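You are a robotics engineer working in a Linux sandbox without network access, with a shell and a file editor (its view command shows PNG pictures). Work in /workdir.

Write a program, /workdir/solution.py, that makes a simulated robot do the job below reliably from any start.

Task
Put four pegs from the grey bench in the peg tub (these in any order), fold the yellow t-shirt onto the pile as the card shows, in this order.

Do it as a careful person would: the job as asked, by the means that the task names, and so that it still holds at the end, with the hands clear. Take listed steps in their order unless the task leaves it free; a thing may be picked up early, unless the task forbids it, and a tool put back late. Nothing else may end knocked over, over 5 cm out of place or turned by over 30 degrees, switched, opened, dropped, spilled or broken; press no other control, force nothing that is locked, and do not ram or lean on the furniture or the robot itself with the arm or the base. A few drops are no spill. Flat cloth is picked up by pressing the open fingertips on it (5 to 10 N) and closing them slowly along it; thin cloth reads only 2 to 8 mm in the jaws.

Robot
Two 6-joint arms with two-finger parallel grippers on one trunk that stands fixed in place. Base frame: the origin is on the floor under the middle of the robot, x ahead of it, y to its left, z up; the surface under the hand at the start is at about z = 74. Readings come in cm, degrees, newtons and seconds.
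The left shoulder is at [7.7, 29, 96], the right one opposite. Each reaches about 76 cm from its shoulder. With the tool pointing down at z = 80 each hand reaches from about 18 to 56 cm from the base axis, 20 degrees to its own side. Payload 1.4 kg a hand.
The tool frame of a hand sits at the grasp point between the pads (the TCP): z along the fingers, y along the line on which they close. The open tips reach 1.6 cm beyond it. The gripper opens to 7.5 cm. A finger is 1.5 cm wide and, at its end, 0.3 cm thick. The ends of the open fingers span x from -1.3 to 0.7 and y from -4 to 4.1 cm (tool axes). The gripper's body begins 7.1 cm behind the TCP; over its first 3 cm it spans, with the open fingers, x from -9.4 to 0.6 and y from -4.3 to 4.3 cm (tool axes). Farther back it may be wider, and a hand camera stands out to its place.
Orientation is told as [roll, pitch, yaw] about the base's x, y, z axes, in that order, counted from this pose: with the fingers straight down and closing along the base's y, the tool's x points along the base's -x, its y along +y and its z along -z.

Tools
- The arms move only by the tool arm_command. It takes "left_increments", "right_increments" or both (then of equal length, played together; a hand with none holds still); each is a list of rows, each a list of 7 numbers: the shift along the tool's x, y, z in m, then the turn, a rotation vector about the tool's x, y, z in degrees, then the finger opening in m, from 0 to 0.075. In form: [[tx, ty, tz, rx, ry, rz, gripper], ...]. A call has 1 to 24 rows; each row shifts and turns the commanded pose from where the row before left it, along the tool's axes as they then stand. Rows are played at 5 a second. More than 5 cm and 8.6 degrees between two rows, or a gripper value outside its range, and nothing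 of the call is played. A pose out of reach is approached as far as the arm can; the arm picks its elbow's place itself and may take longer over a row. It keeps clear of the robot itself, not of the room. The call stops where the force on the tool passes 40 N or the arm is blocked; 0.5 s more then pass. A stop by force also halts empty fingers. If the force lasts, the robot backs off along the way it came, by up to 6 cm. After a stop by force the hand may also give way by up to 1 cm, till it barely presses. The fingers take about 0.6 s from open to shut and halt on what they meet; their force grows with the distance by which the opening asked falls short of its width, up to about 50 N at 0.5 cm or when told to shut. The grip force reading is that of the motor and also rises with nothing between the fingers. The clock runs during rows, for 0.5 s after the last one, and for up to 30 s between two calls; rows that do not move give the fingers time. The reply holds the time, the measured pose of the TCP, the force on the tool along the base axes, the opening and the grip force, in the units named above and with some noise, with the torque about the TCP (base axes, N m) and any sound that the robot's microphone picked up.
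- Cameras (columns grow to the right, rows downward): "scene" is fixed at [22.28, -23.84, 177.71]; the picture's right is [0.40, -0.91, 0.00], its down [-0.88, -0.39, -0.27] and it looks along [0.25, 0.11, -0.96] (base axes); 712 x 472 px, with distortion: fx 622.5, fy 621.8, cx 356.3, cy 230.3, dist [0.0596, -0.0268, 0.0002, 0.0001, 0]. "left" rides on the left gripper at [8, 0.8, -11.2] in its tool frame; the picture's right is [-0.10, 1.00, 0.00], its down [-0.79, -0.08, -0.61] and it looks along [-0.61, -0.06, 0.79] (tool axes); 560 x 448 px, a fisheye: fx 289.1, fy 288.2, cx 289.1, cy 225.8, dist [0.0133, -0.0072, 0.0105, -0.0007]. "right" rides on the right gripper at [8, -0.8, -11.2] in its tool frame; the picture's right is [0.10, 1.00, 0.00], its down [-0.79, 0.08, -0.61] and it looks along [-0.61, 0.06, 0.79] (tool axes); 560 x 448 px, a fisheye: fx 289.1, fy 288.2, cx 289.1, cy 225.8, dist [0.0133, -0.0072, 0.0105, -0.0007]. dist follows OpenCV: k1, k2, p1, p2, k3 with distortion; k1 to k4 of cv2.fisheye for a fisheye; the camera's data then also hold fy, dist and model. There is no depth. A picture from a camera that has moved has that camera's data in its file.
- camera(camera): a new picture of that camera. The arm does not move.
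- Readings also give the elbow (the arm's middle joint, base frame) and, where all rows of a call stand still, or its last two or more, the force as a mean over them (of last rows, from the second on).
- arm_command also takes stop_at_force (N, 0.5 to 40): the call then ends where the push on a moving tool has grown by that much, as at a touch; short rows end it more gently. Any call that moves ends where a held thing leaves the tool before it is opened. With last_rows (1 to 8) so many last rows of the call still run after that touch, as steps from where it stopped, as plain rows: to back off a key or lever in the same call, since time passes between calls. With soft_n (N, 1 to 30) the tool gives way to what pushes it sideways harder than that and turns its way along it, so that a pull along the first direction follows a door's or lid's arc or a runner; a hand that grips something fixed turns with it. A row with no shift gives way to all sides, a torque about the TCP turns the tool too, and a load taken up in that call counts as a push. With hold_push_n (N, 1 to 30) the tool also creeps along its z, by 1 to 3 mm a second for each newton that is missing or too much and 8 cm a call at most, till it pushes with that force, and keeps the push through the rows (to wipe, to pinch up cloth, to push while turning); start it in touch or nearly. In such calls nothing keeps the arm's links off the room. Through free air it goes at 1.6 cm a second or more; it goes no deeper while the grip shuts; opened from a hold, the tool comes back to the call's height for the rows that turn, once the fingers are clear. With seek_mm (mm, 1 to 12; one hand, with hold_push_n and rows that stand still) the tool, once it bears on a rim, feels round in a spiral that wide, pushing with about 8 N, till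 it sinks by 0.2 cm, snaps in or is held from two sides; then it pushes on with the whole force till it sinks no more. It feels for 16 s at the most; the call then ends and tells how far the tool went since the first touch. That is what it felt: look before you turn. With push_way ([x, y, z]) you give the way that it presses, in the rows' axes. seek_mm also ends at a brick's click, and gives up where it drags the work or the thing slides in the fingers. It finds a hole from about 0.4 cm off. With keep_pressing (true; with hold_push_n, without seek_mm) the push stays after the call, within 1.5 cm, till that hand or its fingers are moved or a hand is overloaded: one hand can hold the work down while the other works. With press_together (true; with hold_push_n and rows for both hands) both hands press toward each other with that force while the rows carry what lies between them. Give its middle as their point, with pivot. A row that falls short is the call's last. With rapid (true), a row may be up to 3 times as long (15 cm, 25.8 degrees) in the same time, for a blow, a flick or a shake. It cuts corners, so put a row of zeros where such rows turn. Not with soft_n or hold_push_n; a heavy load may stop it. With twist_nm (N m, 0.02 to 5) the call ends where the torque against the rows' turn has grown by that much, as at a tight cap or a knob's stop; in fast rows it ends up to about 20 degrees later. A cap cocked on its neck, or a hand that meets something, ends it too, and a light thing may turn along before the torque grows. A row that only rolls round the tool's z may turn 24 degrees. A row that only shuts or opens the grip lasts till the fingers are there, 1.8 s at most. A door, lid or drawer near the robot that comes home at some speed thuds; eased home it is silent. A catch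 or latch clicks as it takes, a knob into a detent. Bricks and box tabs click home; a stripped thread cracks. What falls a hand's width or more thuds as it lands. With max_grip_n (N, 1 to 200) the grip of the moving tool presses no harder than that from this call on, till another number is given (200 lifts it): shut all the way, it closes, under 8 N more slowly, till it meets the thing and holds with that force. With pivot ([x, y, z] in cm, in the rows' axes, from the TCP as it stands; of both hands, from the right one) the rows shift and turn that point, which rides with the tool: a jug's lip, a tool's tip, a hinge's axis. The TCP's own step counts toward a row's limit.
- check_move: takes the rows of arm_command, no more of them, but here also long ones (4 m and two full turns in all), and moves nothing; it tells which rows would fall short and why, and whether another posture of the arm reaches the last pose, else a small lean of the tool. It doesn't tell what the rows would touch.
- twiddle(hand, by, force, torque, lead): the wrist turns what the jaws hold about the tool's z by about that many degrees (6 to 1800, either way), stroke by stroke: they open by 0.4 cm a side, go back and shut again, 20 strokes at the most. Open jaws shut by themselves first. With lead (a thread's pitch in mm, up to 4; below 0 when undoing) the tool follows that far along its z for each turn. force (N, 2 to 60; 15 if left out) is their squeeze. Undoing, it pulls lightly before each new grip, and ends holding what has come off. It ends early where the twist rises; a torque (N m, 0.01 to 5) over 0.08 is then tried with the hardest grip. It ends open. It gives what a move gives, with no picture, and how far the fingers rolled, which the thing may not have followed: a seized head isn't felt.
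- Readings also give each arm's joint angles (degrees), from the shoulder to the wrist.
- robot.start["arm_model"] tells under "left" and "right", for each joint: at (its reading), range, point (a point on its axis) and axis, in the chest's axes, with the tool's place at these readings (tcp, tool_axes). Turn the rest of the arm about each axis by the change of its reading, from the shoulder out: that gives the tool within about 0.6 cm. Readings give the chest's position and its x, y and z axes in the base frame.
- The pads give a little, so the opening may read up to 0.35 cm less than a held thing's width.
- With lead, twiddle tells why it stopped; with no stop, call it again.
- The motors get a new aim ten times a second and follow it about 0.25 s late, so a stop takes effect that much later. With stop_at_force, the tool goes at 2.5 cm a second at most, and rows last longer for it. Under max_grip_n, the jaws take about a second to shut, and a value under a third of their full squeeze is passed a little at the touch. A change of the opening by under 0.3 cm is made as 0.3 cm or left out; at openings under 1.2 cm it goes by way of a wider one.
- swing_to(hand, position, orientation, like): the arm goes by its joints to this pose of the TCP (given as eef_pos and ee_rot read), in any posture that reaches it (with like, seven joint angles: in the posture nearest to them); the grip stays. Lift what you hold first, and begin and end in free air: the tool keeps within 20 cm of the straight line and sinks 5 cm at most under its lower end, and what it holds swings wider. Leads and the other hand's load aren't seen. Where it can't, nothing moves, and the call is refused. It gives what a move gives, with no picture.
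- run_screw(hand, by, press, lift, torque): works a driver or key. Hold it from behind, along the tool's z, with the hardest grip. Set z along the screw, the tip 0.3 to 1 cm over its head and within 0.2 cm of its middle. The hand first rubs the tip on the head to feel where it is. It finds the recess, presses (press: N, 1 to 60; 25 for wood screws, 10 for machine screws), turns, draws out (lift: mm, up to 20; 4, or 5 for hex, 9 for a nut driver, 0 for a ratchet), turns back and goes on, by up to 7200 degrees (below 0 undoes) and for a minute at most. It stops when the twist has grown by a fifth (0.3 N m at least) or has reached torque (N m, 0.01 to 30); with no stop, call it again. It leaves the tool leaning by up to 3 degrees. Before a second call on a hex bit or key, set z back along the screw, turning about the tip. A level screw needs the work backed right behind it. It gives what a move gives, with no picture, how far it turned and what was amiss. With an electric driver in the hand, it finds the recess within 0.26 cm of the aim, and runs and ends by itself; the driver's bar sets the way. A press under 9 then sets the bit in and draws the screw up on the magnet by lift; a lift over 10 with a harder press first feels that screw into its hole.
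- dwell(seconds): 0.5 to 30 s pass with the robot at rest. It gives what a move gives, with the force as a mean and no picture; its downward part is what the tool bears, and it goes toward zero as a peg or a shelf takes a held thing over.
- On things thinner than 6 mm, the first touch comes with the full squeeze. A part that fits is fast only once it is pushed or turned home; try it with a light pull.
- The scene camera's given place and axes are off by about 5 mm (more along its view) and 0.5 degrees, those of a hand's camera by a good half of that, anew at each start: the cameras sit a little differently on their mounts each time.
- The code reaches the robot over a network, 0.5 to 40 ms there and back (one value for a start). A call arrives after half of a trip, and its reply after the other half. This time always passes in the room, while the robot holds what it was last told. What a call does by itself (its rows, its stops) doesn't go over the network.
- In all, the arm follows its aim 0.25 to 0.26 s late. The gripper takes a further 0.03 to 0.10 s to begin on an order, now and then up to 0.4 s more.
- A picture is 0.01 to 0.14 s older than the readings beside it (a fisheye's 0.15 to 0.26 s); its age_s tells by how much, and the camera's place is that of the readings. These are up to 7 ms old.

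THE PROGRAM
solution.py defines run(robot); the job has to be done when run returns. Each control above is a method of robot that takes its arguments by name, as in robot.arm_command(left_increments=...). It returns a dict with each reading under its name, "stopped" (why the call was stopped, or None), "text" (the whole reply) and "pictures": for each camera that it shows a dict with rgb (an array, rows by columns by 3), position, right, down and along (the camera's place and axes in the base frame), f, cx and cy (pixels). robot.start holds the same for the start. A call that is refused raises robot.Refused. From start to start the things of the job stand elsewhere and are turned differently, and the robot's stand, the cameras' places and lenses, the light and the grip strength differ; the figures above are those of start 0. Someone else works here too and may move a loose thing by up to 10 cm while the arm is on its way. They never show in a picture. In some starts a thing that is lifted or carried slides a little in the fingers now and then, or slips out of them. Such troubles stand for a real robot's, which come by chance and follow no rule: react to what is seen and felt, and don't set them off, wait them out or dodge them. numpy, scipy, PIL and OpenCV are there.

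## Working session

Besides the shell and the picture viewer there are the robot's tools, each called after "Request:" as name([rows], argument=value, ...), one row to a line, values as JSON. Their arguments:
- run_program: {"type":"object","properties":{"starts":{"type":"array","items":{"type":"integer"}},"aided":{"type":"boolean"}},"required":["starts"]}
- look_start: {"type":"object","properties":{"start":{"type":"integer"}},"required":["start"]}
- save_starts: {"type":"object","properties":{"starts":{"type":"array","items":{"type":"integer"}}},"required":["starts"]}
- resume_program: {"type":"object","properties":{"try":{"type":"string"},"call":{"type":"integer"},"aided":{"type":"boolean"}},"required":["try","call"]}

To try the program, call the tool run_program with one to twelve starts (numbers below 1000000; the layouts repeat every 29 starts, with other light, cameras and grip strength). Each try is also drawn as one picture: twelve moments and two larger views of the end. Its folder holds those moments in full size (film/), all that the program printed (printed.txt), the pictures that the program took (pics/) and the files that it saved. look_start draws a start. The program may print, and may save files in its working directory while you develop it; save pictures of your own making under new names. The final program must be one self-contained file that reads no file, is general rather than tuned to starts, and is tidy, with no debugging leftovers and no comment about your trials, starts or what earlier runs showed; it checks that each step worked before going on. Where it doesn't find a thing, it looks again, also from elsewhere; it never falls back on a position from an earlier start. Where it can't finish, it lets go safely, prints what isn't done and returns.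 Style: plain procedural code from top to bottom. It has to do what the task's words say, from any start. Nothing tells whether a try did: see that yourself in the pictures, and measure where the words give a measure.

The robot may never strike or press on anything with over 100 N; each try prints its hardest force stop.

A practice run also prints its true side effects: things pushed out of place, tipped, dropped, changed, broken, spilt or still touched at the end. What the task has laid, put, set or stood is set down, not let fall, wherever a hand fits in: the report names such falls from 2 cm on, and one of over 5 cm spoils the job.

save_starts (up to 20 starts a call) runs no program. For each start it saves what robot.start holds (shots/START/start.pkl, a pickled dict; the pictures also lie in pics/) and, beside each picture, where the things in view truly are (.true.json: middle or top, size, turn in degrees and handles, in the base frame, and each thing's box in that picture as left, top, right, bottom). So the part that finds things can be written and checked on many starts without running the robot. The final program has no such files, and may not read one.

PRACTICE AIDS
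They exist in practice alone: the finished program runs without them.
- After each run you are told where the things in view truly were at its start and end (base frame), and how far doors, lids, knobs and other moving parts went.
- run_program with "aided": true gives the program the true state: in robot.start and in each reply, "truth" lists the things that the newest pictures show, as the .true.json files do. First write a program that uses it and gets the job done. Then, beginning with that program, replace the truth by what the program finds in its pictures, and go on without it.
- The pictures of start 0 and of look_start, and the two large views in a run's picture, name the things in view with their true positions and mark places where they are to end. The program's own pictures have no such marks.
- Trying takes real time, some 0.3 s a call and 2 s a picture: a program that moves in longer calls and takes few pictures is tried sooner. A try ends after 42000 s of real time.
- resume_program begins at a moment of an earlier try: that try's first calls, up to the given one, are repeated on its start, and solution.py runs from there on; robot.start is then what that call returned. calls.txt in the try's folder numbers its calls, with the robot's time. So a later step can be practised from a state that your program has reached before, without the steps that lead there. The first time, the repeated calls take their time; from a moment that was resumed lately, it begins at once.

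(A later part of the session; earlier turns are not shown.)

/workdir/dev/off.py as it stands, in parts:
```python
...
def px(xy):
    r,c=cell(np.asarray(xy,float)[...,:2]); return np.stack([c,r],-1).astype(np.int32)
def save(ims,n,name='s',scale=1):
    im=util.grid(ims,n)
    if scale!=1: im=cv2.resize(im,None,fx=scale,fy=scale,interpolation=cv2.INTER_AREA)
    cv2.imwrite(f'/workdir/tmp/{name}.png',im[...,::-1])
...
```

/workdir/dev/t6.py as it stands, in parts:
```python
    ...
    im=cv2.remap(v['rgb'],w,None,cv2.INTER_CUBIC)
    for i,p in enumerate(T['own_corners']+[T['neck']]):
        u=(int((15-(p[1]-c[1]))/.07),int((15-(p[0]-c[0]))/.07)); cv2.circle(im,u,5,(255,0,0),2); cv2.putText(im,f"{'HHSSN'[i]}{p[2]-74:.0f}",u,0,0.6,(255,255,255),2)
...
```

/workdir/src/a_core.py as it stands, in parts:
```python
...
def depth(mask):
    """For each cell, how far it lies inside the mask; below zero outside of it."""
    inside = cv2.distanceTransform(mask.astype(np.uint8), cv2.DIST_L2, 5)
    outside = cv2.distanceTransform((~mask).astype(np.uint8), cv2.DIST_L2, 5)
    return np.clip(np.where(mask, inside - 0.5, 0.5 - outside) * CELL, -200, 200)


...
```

```bash
cd /workdir; for i in 1 3 5 9; do echo "== $i"; grep -v "pile \[\|^ \|calibrated" runs/016_start$i/log.txt | cut -c1-130 | awk 'NR<=22 || /Trouble|creep/'; done
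```

```text
== 1
189:178/238 pegs 0 [68.0,-7.9]
192:184/243 peg right [67.9,-7.8] 124.1 66.2 [[68.5, -7.5, 74.8]]
195:188/247 took 0.0 [0.1,-0.1,0.2]
195:188/247 trouble a peg was missed
259:250/303 pegs 0 [68.7,-6.4]
268:258/311 peg right [69.2,-6.6] 132.9 68.8 [[69.8, -6.4, 74.8]]
271:262/314 took 1.5 [-0.0,0.0,0.2]
275:266/318 tub [53.2,-12.9] 1.5 [[52.6, -13.1, 76.3]]
277:270/322 drop [0.5,0.4,1.0]
347:338/384 pegs 1
393:392/429 pegs 1
457:458/490 pegs 1
521:520/548 pegs 1
591:590/613 Traceback (most recent call last):
<run_path>.Trouble: not all four pegs are in the tub

591:590/613 creep 0.1 0.1 0.1 0.1 0.1 0.1 0.1 0.1 0.0 0.1 0.1 0.1 0.1 0.0 0.0 0.0 0.0 0.2 0.0 0.0 0.0 0.0 0.0 0.0 0.1 0.0 0.1 0.1 
== 3
166:171/181 pegs 0 [37.4,10.4] [38.2,14.6] [53.5,8.2] [35.2,34.5]
169:178/187 peg left [37.4,10.6] -178.0 18.4 [[37.8, 10.0, 74.8]]
172:182/190 took 1.5 [0.1,-0.0,0.2]
176:186/196 tub [60.2,29.0] 1.5 [[60.3, 27.9, 76.3]]
178:189/200 drop [-0.1,0.1,0.3]
183:196/207 peg left [38.0,14.7] -168.7 6.0 [[38.6, 14.1, 74.8]]
186:200/210 took 1.5 [-0.2,-0.1,0.0]
192:205/219 tub [60.5,29.1] 1.5 [[60.3, 27.9, 76.3]]
194:208/223 drop [1.6,-0.2,1.2]
199:216/232 peg left [53.4,8.5] 46.7 7.2 [[53.9, 7.4, 74.8]]
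202:221/237 took 1.5 [0.0,0.0,0.3]
206:228/248 tub [60.9,28.9] 1.5 [[60.8, 27.8, 76.3]]
208:231/252 drop [-0.0,0.1,0.3]
213:236/258 peg left [35.2,34.5] -179.3 6.2 [[36.1, 33.8, 74.8]]
216:240/261 took 1.5 [-0.1,-0.0,0.0]
220:244/267 tub [61.1,29.2] 1.5 [[60.8, 27.8, 76.3]]
222:247/271 drop [-0.0,-0.0,0.1]
262:297/316 pegs 4
262:297/317 Traceback (most recent call last):
<run_path>.Trouble: there is no room to lay the shirt out

262:297/317 creep 0.1 0.1 0.1 0.1 0.1 0.0 0.1 0.1 0.1 0.1 0.0 0.0 0.0 0.0 0.0 0.0 0.1 0.1 0.1 0.1 0.0 0.0 0.0 0.0 0.0 0.1 0.1 0.1 
== 5
208:197/266 pegs 0 [52.7,9.1] [49.6,2.1] [37.9,-0.4] [44.2,17.0]
213:204/272 peg left [52.7,9.6] 134.7 33.9 [[53.2, 9.8, 74.8]]
216:208/275 took 1.5 [-0.0,0.1,0.0]
220:212/280 tub [67.1,1.2] 1.5 [[67.0, 2.3, 76.3]]
222:215/283 drop [-0.1,0.1,0.2]
227:221/288 peg left [49.5,2.4] -164.8 21.4 [[50.0, 2.7, 74.8]]
230:225/291 took 1.5 [-0.1,-0.0,0.1]
234:229/296 tub [67.4,1.0] 1.5 [[67.3, 2.3, 76.3]]
236:232/300 drop [0.9,-0.7,1.6]
238:235/304 drop [0.3,-0.1,0.6]
243:241/309 peg left [37.8,-0.2] 161.2 23.6 [[38.4, 0.0, 74.8]]
246:245/313 took 1.5 [-0.0,0.0,0.1]
250:250/318 tub [68.1,0.2] 1.5 [[68.3, 1.5, 76.3]]
252:253/322 trouble a peg could not be brought to the tub
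258:260/330 peg left [44.4,16.9] 151.5 29.3 [[44.8, 17.2, 74.8]]
261:264/334 took 1.5 [-0.1,-0.0,-0.0]
265:268/339 tub [68.4,0.2] 1.5 [[68.3, 1.5, 76.3]]
267:272/343 drop [0.9,-0.5,1.5]
269:274/346 drop [-0.1,-0.0,0.3]
327:336/401 pegs 3 [39.8,1.2]
330:342/406 peg left [40.2,1.0] 137.5 30.5 [[40.6, 1.1, 74.8]]
333:346/408 took 1.5 [-0.0,0.1,0.1]
<run_path>.Trouble: not all four pegs are in the tub
692:713/752 creep 0.1 0.1 0.1 0.1 0.1 0.1 0.1 0.1 0.0 0.0 0.1 0.2 0.1 0.1 0.1 0.1 0.1 0.1 0.0 0.0 0.1 0.1 0.1 0.1 0.0 0.0 0.1 0.1 
== 9
179:177/191 pegs 0 [51.9,9.8] [41.6,18.1] [39.2,-3.1] [30.4,-1.3]
183:188/200 peg left [52.4,10.0] 53.6 17.9 [[52.1, 11.6, 74.8]]
186:193/204 took 1.5 [-0.0,0.0,0.1]
190:198/212 tub [35.8,-15.2] 1.5 [[34.9, -12.8, 76.3]]
192:202/216 drop [0.7,-0.9,2.6]
194:204/220 drop [0.9,-2.1,1.9]
196:207/225 drop [0.7,-0.6,1.0]
201:213/233 peg left [41.6,18.1] -169.3 6.0 [[41.0, 19.5, 74.8]]
204:217/236 took 1.5 [0.0,-0.0,0.0]
211:224/247 tub [37.4,-7.5] 1.5 [[36.1, -4.9, 77.1]]
213:227/252 drop [0.6,-1.0,1.6]
215:230/255 drop [0.9,-1.0,1.5]
217:232/259 drop [1.1,-1.0,1.5]
219:235/263 drop [0.2,0.1,0.2]
233:251/278 trouble a peg was not found
251:268/294 trouble a peg was not found
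315:324/347 pegs 2 [36.7,-14.7]
318:328/351 peg right [35.6,-14.2] 122.9 15.9 [[36.6, -13.5, 74.8]]
321:334/355 took 1.5 [0.1,0.1,0.2]
331:342/367 tub [32.3,-0.1] 1.5 [[32.6, -0.6, 77.9]]
333:345/372 drop [0.2,0.4,1.1]
388:403/422 pegs 3 [40.1,-0.1]
<run_path>.Trouble: not all four pegs are in the tub
637:670/755 creep 0.1 0.1 0.1 0.1 0.1 0.1 0.1 0.1 0.0 0.0 0.0 0.1 0.1 0.1 0.1 0.0 0.0 0.0 0.0 0.0 0.1 0.0 0.2 0.2 0.2 0.2 0.1 0.1 
```

```bash
cd /workdir; cat > dev/tops.py <<'E'
"""tops.py run starts... : contact sheet of kept top views"""
from off import *
run=sys.argv[1]; rows=[]; N=int(os.environ.get('N',10)); S=float(os.environ.get('S',.5)); F=int(os.environ.get('F',0))
for st in sys.argv[2:]:
    ims=[]
    for f in sorted(glob.glob(f'runs/{run}_start{st}/top*.pkl'))[F:F+N]:
        im,m,t,call=pickle.loads(zlib.decompress(open(f,'rb').read())); im=im.copy()
        im[abs(depth(m))<.2]=(0,255,255)
        if t.get('own_corners'):
            for c,p in zip('HHSSN',t['own_corners']+[t['neck']]): cv2.putText(im,c,tuple((px(p)+(-7,7)).tolist()),0,.75,(255,0,0),2)
        im=im[80:350,150:450].copy(); cv2.putText(im,f'{st}/{f[-6:-4]}:{call}',(2,22),0,.8,(255,255,255),2); ims.append(cv2.resize(im,None,fx=S,fy=S,interpolation=cv2.INTER_AREA))
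    rows+=ims+[np.zeros((int(round(270*S)),int(300*S),3),np.uint8)]*(N-len(ims))
save(rows,N)
E
python3 dev/tops.py 016 0 2 6 8 12 13 21 28
```

```text
(no output)
```

```bash
cd /workdir; ls; wc -l src/*.py dev/*.py
```

```text
dev
pics
runs
shots
solution.py
src
start0
tmp
   390 src/a_core.py
   243 src/b_sight.py
   116 src/c_bench.py
   183 src/d_pegs.py
   412 src/e_cloth.py
    20 dev/an10.py
    16 dev/an10b.py
    35 dev/cal1.py
    43 dev/cal2.py
    32 dev/cal3.py
    62 dev/cal4.py
    11 dev/e1.py
    13 dev/e2.py
    59 dev/e3.py
    27 dev/e4.py
     7 dev/ed.py
    79 dev/fake.py
    39 dev/hooks.py
    16 dev/lay.py
   115 dev/lib.py
   123 dev/lib2.py
    43 dev/off.py
     1 dev/s0.py
     1 dev/s1.py
    16 dev/sheet.py
     7 dev/sheet2.py
    13 dev/t1.py
    20 dev/t10.py
    10 dev/t11.py
    12 dev/t12.py
    14 dev/t13.py
    12 dev/t14.py
    14 dev/t15.py
    12 dev/t16.py
    21 dev/t17.py
    20 dev/t18.py
     8 dev/t19.py
    20 dev/t2.py
     8 dev/t20.py
    34 dev/t3.py
    34 dev/t4.py
    13 dev/t5.py
    14 dev/t6.py
    16 dev/t7.py
    18 dev/t8.py
    14 dev/t9.py
    12 dev/tk.py
    13 dev/tops.py
    40 dev/util.py
    10 dev/v1.py
    40 dev/x1.py
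    23 dev/x2.py
    23 dev/x3.py
     4 dev/x4.py
  2601 total
```

View /workdir/tmp/s.png

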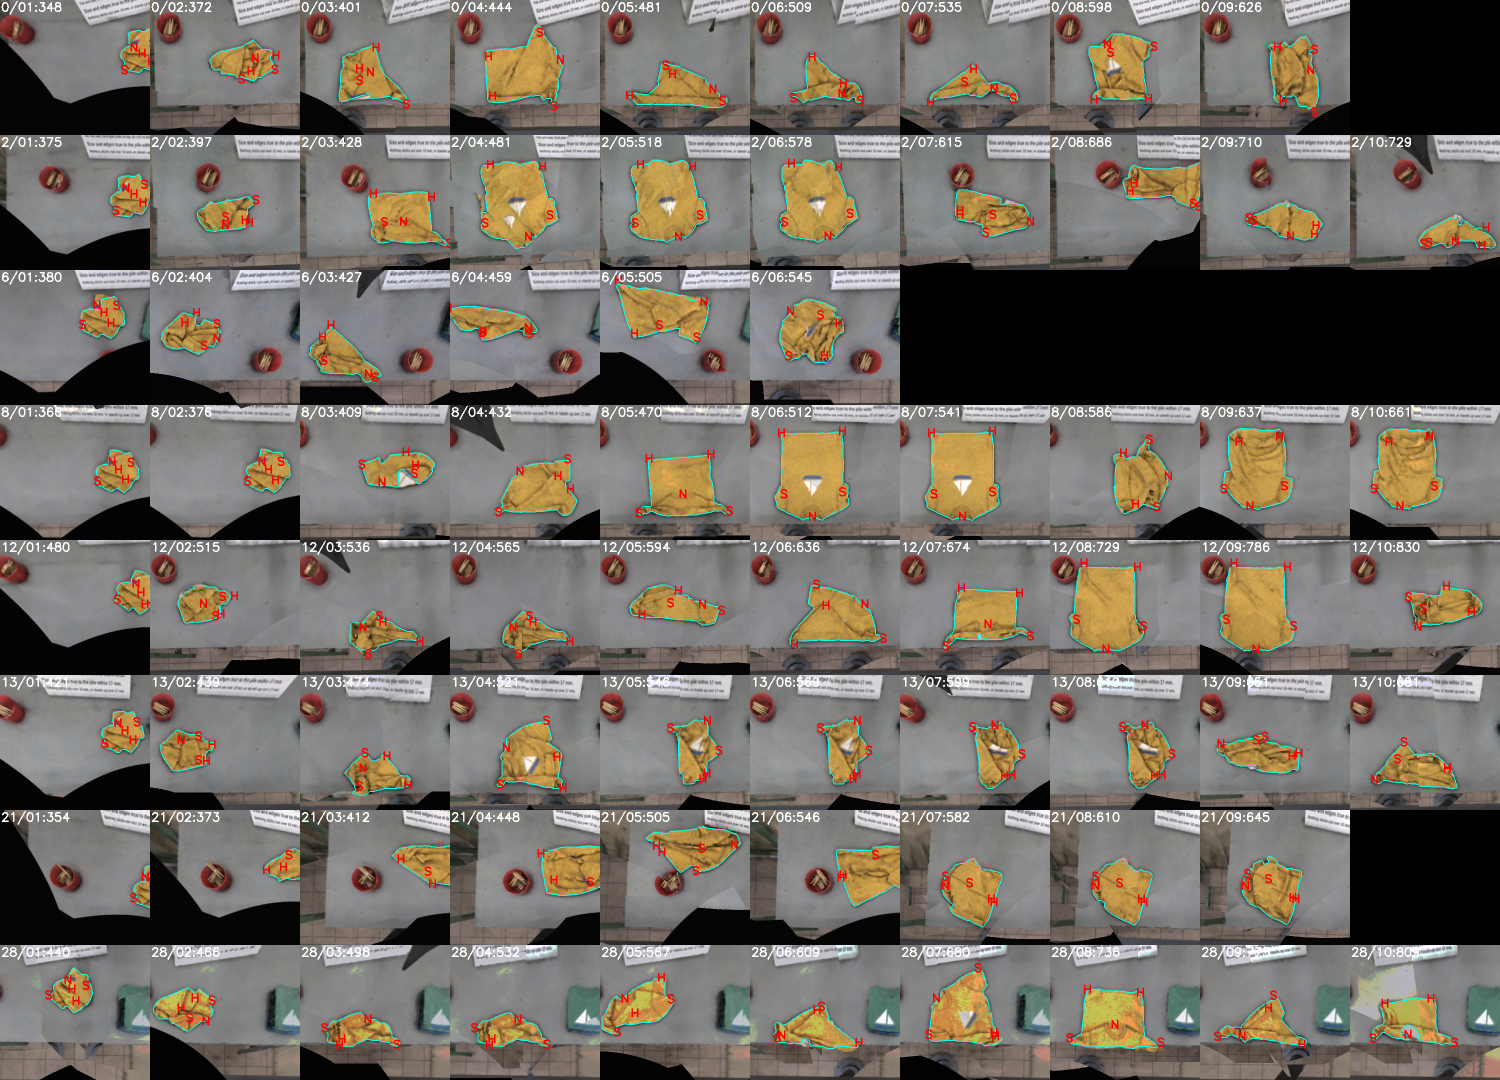

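```bash
cd /workdir; cat src/a_core.py
```

```text
"""Put four pegs in the tub, then fold the yellow t-shirt onto the pile as the card shows.

Lengths are in cm and angles in degrees, in the base frame. Arm postures are six joint angles.
"""
import itertools

import cv2
import numpy as np
from scipy import ndimage, optimize
from scipy.spatial.transform import Rotation

HANDS = ("left", "right")
OTHER = {"left": "right", "right": "left"}
BASE = {"left": np.array([6.0, 30.0, 96.0]), "right": np.array([6.0, -30.0, 96.0])}
JOINT_LOW = np.array([-140.0, -80.0, 18.0, -85.0, 8.0, -113.0])
JOINT_HIGH = np.array([140.0, 112.0, 170.0, 85.0, 172.0, 113.0])
TUCKED = np.array([0.0, 92.0, 76.0, 90.0, 0.0])
UP = np.array([0.0, 0.0, 1.0])
DOWN = np.diag([-1.0, 1.0, -1.0])
BENCH = 74.0
PEG_SEEN = BENCH + 1.0
TUB_HEIGHT = 4.5
TUB_RADIUS = 5.6
PILE_SEEN = BENCH + 3.5
CARD_SLOPE = 2.7
PEGS = 4
PEG_OPENING = 3.6
LENGTH, BREADTH = 44.0, 31.0
PINCH = 3.5
PRESS = 0.65
HEM_SPAN = 24.0

# What the hand hides in the picture of its own camera.
SHUT_FINGERS = np.array([[284, 184], [306, 184], [372, 285], [384, 322], [425, 332], [425, 448], [150, 448],
                         [150, 332], [200, 322], [214, 285]])
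OPEN_FINGERS = np.array([[205, 170], [390, 165], [505, 305], [480, 448], [110, 448], [95, 315]])

# Top views of the bench are images on this grid: rows run toward the robot, columns to its right.
CELL = 0.25
GRID_X, GRID_Y = np.meshgrid(np.arange(100, -25, -CELL), np.arange(75, -100, -CELL), indexing="ij")
GRID = np.stack([GRID_X, GRID_Y], -1)

# Balls that cover the hand (tool frame), and the radii of those and of the balls along the arm.
HAND_BALLS = np.array([[-1.5, 2.5, -3], [-1.5, -2.5, -3], [-7.5, 2.5, -9], [-7.5, -2.5, -9], [-1.5, 2.5, -9],
                       [-1.5, -2.5, -9], [8.3, 0, -11.6], [3.5, 0, -12], [-4.45, 0, -13]])
BALL_RADII = np.array([2.0] * 8 + [4.5] * 9)
ON_ROBOT = 3

state = {}


class Trouble(Exception):
    """A step could not be planned or did not work."""


# ---------------------------------------------------------------- geometry

def vec(*values):
    return np.array(values, float)


def norm(v):
    return np.linalg.norm(v, axis=-1)


def unit(angle):
    return np.stack([np.cos(np.radians(angle)), np.sin(np.radians(angle))], -1)


def heading(v):
    return np.degrees(np.arctan2(v[..., 1], v[..., 0]))


def wrap(angle, period=360):
    return (angle + period / 2) % period - period / 2


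def at(xy, z):
    """Points with these ground positions and heights."""
    xy, z = np.broadcast_arrays(np.asarray(xy, float), np.asarray(z, float)[..., None])
    return np.concatenate([xy, z[..., :1]], -1)


def turned(rotvec):
    rotvec = np.asarray(rotvec, float)
    return Rotation.from_rotvec(rotvec.reshape(-1, 3), degrees=True).as_matrix().reshape(rotvec.shape + (3,))


def placed(shape, origin, angle):
    """A flat shape, its first axis turned to this angle and its origin put there; one for each origin."""
    origin, angle = np.asarray(origin)[..., None, :], np.asarray(angle)[..., None]
    return origin + shape[:, :1] * unit(angle) + shape[:, 1:] * unit(angle + 90)


def cell(xy):
    row = np.clip(np.rint((GRID_X[0, 0] - xy[..., 0]) / CELL), 0, GRID_X.shape[0] - 1)
    column = np.clip(np.rint((GRID_Y[0, 0] - xy[..., 1]) / CELL), 0, GRID_X.shape[1] - 1)
    return np.nan_to_num(row).astype(int), np.nan_to_num(column).astype(int)


def depth(mask):
    """For each cell, how far it lies inside the mask; below zero outside of it."""
    inside = cv2.distanceTransform(mask.astype(np.uint8), cv2.DIST_L2, 5)
    outside = cv2.distanceTransform((~mask).astype(np.uint8), cv2.DIST_L2, 5)
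    return np.clip(np.where(mask, inside - 0.5, 0.5 - outside) * CELL, -200, 200)


def opened(mask, radius):
    return depth(depth(mask) > radius) > -radius


def closed(mask, radius):
    return depth(depth(mask) > -radius) > radius


def patches(mask, least):
    """The connected parts of a mask with at least this area, the largest first."""
    count, labels, stats, _ = cv2.connectedComponentsWithStats(mask.astype(np.uint8))
    order = sorted(range(1, count), key=lambda k: -stats[k, 4])
    return [labels == k for k in order if stats[k, 4] * CELL ** 2 >= least]


# ---------------------------------------------------------------- the arms

def tool(yaw, tilt=0.0, toward=None):
    """Tool axes: fingers down, turned by yaw, then tilted so that they point toward that heading."""
    yaw, tilt, toward = np.broadcast_arrays(yaw, tilt, yaw if toward is None else toward)
    return turned(at(unit(toward - 90.0), 0) * tilt[..., None]) @ turned(UP * yaw[..., None]) @ DOWN


def bearing(hand, xy):
    return heading(np.asarray(xy)[..., :2] - BASE[hand][:2])


def chain(hand, joints):
    """TCP, tool axes and the places of shoulder, elbow, wrist and last joint."""
    base, shoulder, elbow, pitch, swing, roll = np.moveaxis(np.radians(joints), -1, 0)[..., None]
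    out = np.concatenate([np.cos(base), np.sin(base), 0 * base], -1)
    side = np.cross(UP, out)
    upper, fore, link = (out * np.sin(t) + UP * np.cos(t)
                         for t in (shoulder, shoulder + elbow - 0.2402, shoulder + elbow + pitch))
    places = [BASE[hand] + 2 * out]
    for length, way in ((26.4, upper), (25.22, fore), (7.41, link)):
        places.append(places[-1] + length * way)
    z = link * np.sin(swing) + side * np.cos(swing)
    x = np.cross(side, link)
    x = x * np.cos(roll) + np.cross(z, x) * np.sin(roll)
    return places[-1] + 16.6 * z + 4.45 * x, np.stack([x, np.cross(z, x), z], -1), places


def pose_of(hand, joints):
    return chain(hand, joints)[:2]


def solve(hand, tcp, axes, limited=True):
    """The joints that give this pose; NaN where there are none."""
    x, z = axes[..., 0], axes[..., 2]
    last = tcp - 16.6 * z - 4.45 * x - BASE[hand]
    base = heading(last)
    out, side = at(unit(base), 0), at(unit(base + 90), 0)
    pitch = np.arctan2((z * out).sum(-1), z[..., 2]) % (2 * np.pi)
    far = (last * out).sum(-1) - 2 - 7.41 * np.sin(pitch)
    high = last[..., 2] - 7.41 * np.cos(pitch)
    bend = np.arccos(np.clip((far ** 2 + high ** 2 - 26.4 ** 2 - 25.22 ** 2) / (2 * 26.4 * 25.22), -1, 1))
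    shoulder = np.arctan2(far, high) - np.arctan2(25.22 * np.sin(bend), 26.4 + 25.22 * np.cos(bend))
    unrolled = np.cross(side, out * np.sin(pitch)[..., None] + UP * np.cos(pitch)[..., None])
    roll = np.arctan2((x * np.cross(z, unrolled)).sum(-1), (x * unrolled).sum(-1))
    swing = np.arccos(np.clip((z * side).sum(-1), -1, 1))
    joints = np.degrees(np.stack([np.radians(base), shoulder, bend + 0.2402, pitch - shoulder - bend - 0.2402,
                                  swing, roll], -1))
    if limited:
        motors = joints - state["offsets"][hand]
        cramped = motors[..., 2] - motors[..., 1] > 175
        joints[((motors < JOINT_LOW) | (motors > JOINT_HIGH)).any(-1) | (bend < 0.2) | cramped] = np.nan
    return joints


def balls(hand, joints):
    """Middles of the balls that cover a hand and its arm."""
    tcp, axes, (shoulder, elbow, wrist, last) = chain(hand, joints)
    arm = [last, wrist] + [wrist + (elbow - wrist) * k for k in (0.33, 0.67, 1)]
    arm += [elbow + (shoulder - elbow) * k for k in (0.33, 0.67, 1)]
    return np.concatenate([tcp[..., None, :] + HAND_BALLS @ np.swapaxes(axes, -1, -2), np.stack(arm, -2)], -2)


def on_plate(points, margin=0):
    """Whether these places are over the robot's own top plate."""
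    return (points[..., 0] < 16.5 + margin) & (abs(points[..., 1]) < 52 + margin)


def set_heights(heights):
    """Keep a map of how high things stand, widened for each size of ball."""
    heights = np.where(on_plate(GRID), np.maximum(heights, 92), heights)
    state["heights"] = {}
    for radius in set(BALL_RADII):
        disc = cv2.getStructuringElement(cv2.MORPH_ELLIPSE, (2 * int(radius / CELL) + 1,) * 2)
        state["heights"][radius] = cv2.dilate(heights.astype(np.float32), disc)


def headroom(hand, joints):
    """How far the hand and arm, but for the fingertips, stay above everything; below zero if out of reach."""
    middles = balls(hand, joints)
    room = [middles[..., k, 2] - radius - state["heights"][radius][cell(middles[..., k, :])]
            for k, radius in enumerate(BALL_RADII[:-ON_ROBOT])]
    return np.nan_to_num(np.min(room, 0), nan=-99)


def leeway(hand, joints):
    """How far the whole hand and arm stay off everything, the other arm included."""
    tcp = pose_of(hand, joints)[0]
    tips = tcp[..., 2] - 2.6 - state["heights"][4.5][cell(tcp)]
    apart = gap({hand: joints, OTHER[hand]: aim_joints(OTHER[hand])}) - 1
    return np.nan_to_num(np.min([headroom(hand, joints), tips, apart], 0), nan=-99)


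def gap(joints):
    """How far the two arms stay apart."""
    left, right = (balls(hand, joints[hand]) for hand in HANDS)
    apart = norm(left[..., :, None, :] - right[..., None, :, :]) - BALL_RADII - BALL_RADII[:, None]
    return np.nan_to_num(apart.min((-1, -2)), nan=-99)


def postures(hand, tcp, yaw, margin=0.3):
    """For each point, joints that put the TCP there, as upright and as near to this yaw as they can; else NaN."""
    tilts = np.r_[np.arange(0, 50, 3.0), np.arange(50, 111, 6.0), -8, -16, -24, 10, 20, 30, 40, 50]
    inward = np.arange(len(tilts)) >= len(tilts) - 5
    facing = bearing(hand, tcp)[..., None]
    roll = np.clip(wrap(np.asarray(yaw)[..., None] - facing), -105, 105)
    joints = solve(hand, tcp[..., None, :], tool(facing + roll, tilts, np.where(inward, 180, facing)))
    cost = np.where(headroom(hand, joints) > margin, abs(tilts), np.inf)
    best = np.take_along_axis(joints, cost.argmin(-1)[..., None, None], -2)[..., 0, :]
    return np.where(np.isfinite(cost.min(-1))[..., None], best, np.nan)


def tip_drop(axes, opening):
    """How far the lowest fingertip is under the TCP."""
    x, y, z = np.moveaxis(axes[..., 2, :], -1, 0)
    return np.maximum(0.8 * x, -0.7 * x) + abs(y) * (opening / 2 + 0.2) - 1.6 * z


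def choices(*options):
    """Every combination of these options, as one flat array for each."""
    return [grid.ravel().astype(float) for grid in np.meshgrid(*options)]


def read_pose(hand):
    reply = state["reply"]
    axes = Rotation.from_euler("xyz", reply[hand + "_ee_rot"], degrees=True).as_matrix() @ DOWN
    return vec(*reply[hand + "_eef_pos"]), axes


def read_joints(hand):
    """Where the joints truly are."""
    return solve(hand, *read_pose(hand), limited=False) + state["offsets"][hand]


def aim_joints(hand):
    """Where the joints were last told to be."""
    return solve(hand, *state["aim"][hand], limited=False) + state["offsets"][hand]


def aim_point(hand):
    return pose_of(hand, aim_joints(hand))[0]


def lag(hand):
    """How far the TCP stays off its aim."""
    return pose_of(hand, read_joints(hand))[0] - aim_point(hand)


def width(hand):
    return state["reply"][hand + "_width"]


# ---------------------------------------------------------------- moving

def between(ways, shares):
    """Postures at these places along a list of postures, counted in steps of the list."""
    return np.stack([np.interp(shares, np.arange(len(ways)), joint) for joint in np.transpose(ways)], -1)


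def paced(ways, step):
    """Rows of postures for each hand that follow its way at an even speed, the hands in step."""
    count = len(next(iter(ways.values()))) - 1
    shares = np.linspace(0, count, 30 * count + 1)
    effort = np.full(len(shares) - 1, 1e-6)
    for hand, way in ways.items():
        tcp, axes = pose_of(hand, between(way, shares))
        turn = Rotation.from_matrix(np.swapaxes(axes[:-1], 1, 2) @ axes[1:]).magnitude()
        effort = np.max([effort, norm(np.diff(tcp, axis=0)) / step, np.degrees(turn) / 7.9], 0)
    total = np.concatenate([[0], np.cumsum(effort)])
    shares = np.interp(np.linspace(0, total[-1], int(np.ceil(total[-1])) + 1)[1:], total, shares)
    return {hand: between(way, shares) for hand, way in ways.items()}


def move(*legs, step=4.6, opening=None, rest=0, **options):
    """Play legs of {hand: postures to pass}, with the fingers going to this opening, then rest some rows."""
    ways = {hand: [aim_joints(hand)] for hand in legs[0]}
    for leg in legs:
        for hand, rows in paced({h: [ways[h][-1], *leg[h]] for h in leg}, step).items():
            ways[hand] += list(rows)
    rows = {}
    for hand, way in ways.items():
        if opening is not None:
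            state["opening"][hand] = opening
        tcp, axes = state["aim"][hand]
        rows[hand] = []
        for next_tcp, next_axes in zip(*pose_of(hand, np.array(way[1:] + way[-1:] * rest) - state["offsets"][hand])):
            turn = Rotation.from_matrix(axes.T @ next_axes).as_rotvec(degrees=True)
            rows[hand].append(np.r_[(next_tcp - tcp) @ axes / 100, turn, state["opening"][hand] / 100].tolist())
            tcp, axes = next_tcp, next_axes
        state["aim"][hand] = tcp, axes
    for first in range(0, len(rows[hand]), 24):
        state["reply"] = state["robot"].arm_command(
            **{hand + "_increments": rows[hand][first:first + 24] for hand in rows}, **options)
        if state["reply"]["stopped"] or "out of reach" in state["reply"]["text"]:
            log("STOP", state["reply"]["stopped"], [l for l in state["reply"]["text"].split("\n") if "reach" in l])  #dev
            for hand in rows:
                state["aim"][hand] = read_pose(hand)
            raise Trouble(state["reply"]["stopped"] or "a move fell short")


def grip(hands, opening, rest=0, **options):
    move({hand: [aim_joints(hand)] for hand in hands}, opening=opening, rest=rest, **options)


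def raised(hand, joints, rise):
    """The posture that much straight above this one, tilted further where it must be."""
    tcp, axes = pose_of(hand, joints)
    tilts = turned(at(unit(bearing(hand, tcp) - 90), 0) * np.arange(0, 60, 2.0)[:, None])
    options = solve(hand, tcp + UP * rise, tilts @ axes)
    options = options[~np.isnan(options[:, 0])]
    return options[0] if len(options) else None


def travel(hand, goal, opening=None, rest=0):
    """Take one hand to a posture by a way that is clear of the room and of the other arm."""
    start = aim_joints(hand)
    ends = [pose_of(hand, joints)[0] for joints in (start, goal)]
    tucked = [np.r_[joints[0], TUCKED] for joints in (start, goal)]
    best = -np.inf, None
    for height, detour in itertools.product((0, 83, 88, 95), ([], tucked)):
        lifts = [raised(hand, joints, max(0, height - tcp[2])) for joints, tcp in zip((start, goal), ends)]
        if any(lift is None for lift in lifts):
            continue
        room = leeway(hand, between([lifts[0], *detour, lifts[1]], np.linspace(0, len(detour) + 1, 60))).min()
        if room > best[0] + 0.3:
            best = room, [lifts[0]], detour + [lifts[1]], [goal]
        if best[0] > 1.5:
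            break
    if best[0] < -0.5:
        raise Trouble(f"the {hand} hand has no clear way")
    legs, last = [], start
    for leg in best[1:]:
        if abs(leg[-1] - last).max() > 0.01 or len(leg) > 1:
            legs.append({hand: leg})
        last = leg[-1]
    move(*(legs or [{hand: [goal]}]), opening=opening, rest=rest)


def rise(hands, height, opening=None):
    """Lift these hands straight up, as far as they can go."""
    goals = {}
    for hand in hands:
        lifts = (raised(hand, aim_joints(hand), height * share) for share in (1, 0.6, 0.3))
        goals[hand] = [next((lift for lift in lifts if lift is not None), aim_joints(hand))]
    move(goals, opening=opening)


def park(hand):
    """Take a hand out of the way, to its own side."""
    goal = np.r_[60 if hand == "left" else -75, TUCKED]
    if abs(goal - aim_joints(hand)).max() > 8:
        travel(hand, goal)


def wake(robot):
    state.clear()
    state.update(robot=robot, reply=robot.start, offsets={}, skew={}, tint={}, mount={})
    for hand in HANDS:
        state["offsets"][hand], state["skew"][hand], state["tint"][hand] = np.zeros(6), np.zeros(3), np.zeros(3)
        tcp, axes = read_pose(hand)
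        picture = robot.start["pictures"][hand]
        state["mount"][hand] = (picture["position"] - tcp) @ axes, axes.T @ frame_of(picture)
    state["aim"] = {hand: read_pose(hand) for hand in HANDS}
    state["opening"] = {hand: min(width(hand), 7.5) for hand in HANDS}
    far = np.min([norm(GRID - BASE[hand][:2]) for hand in HANDS], 0)
    set_heights(np.clip(BENCH + CARD_SLOPE * np.maximum(far - 54, GRID_X - 58), BENCH + 7, BENCH + 27))
```

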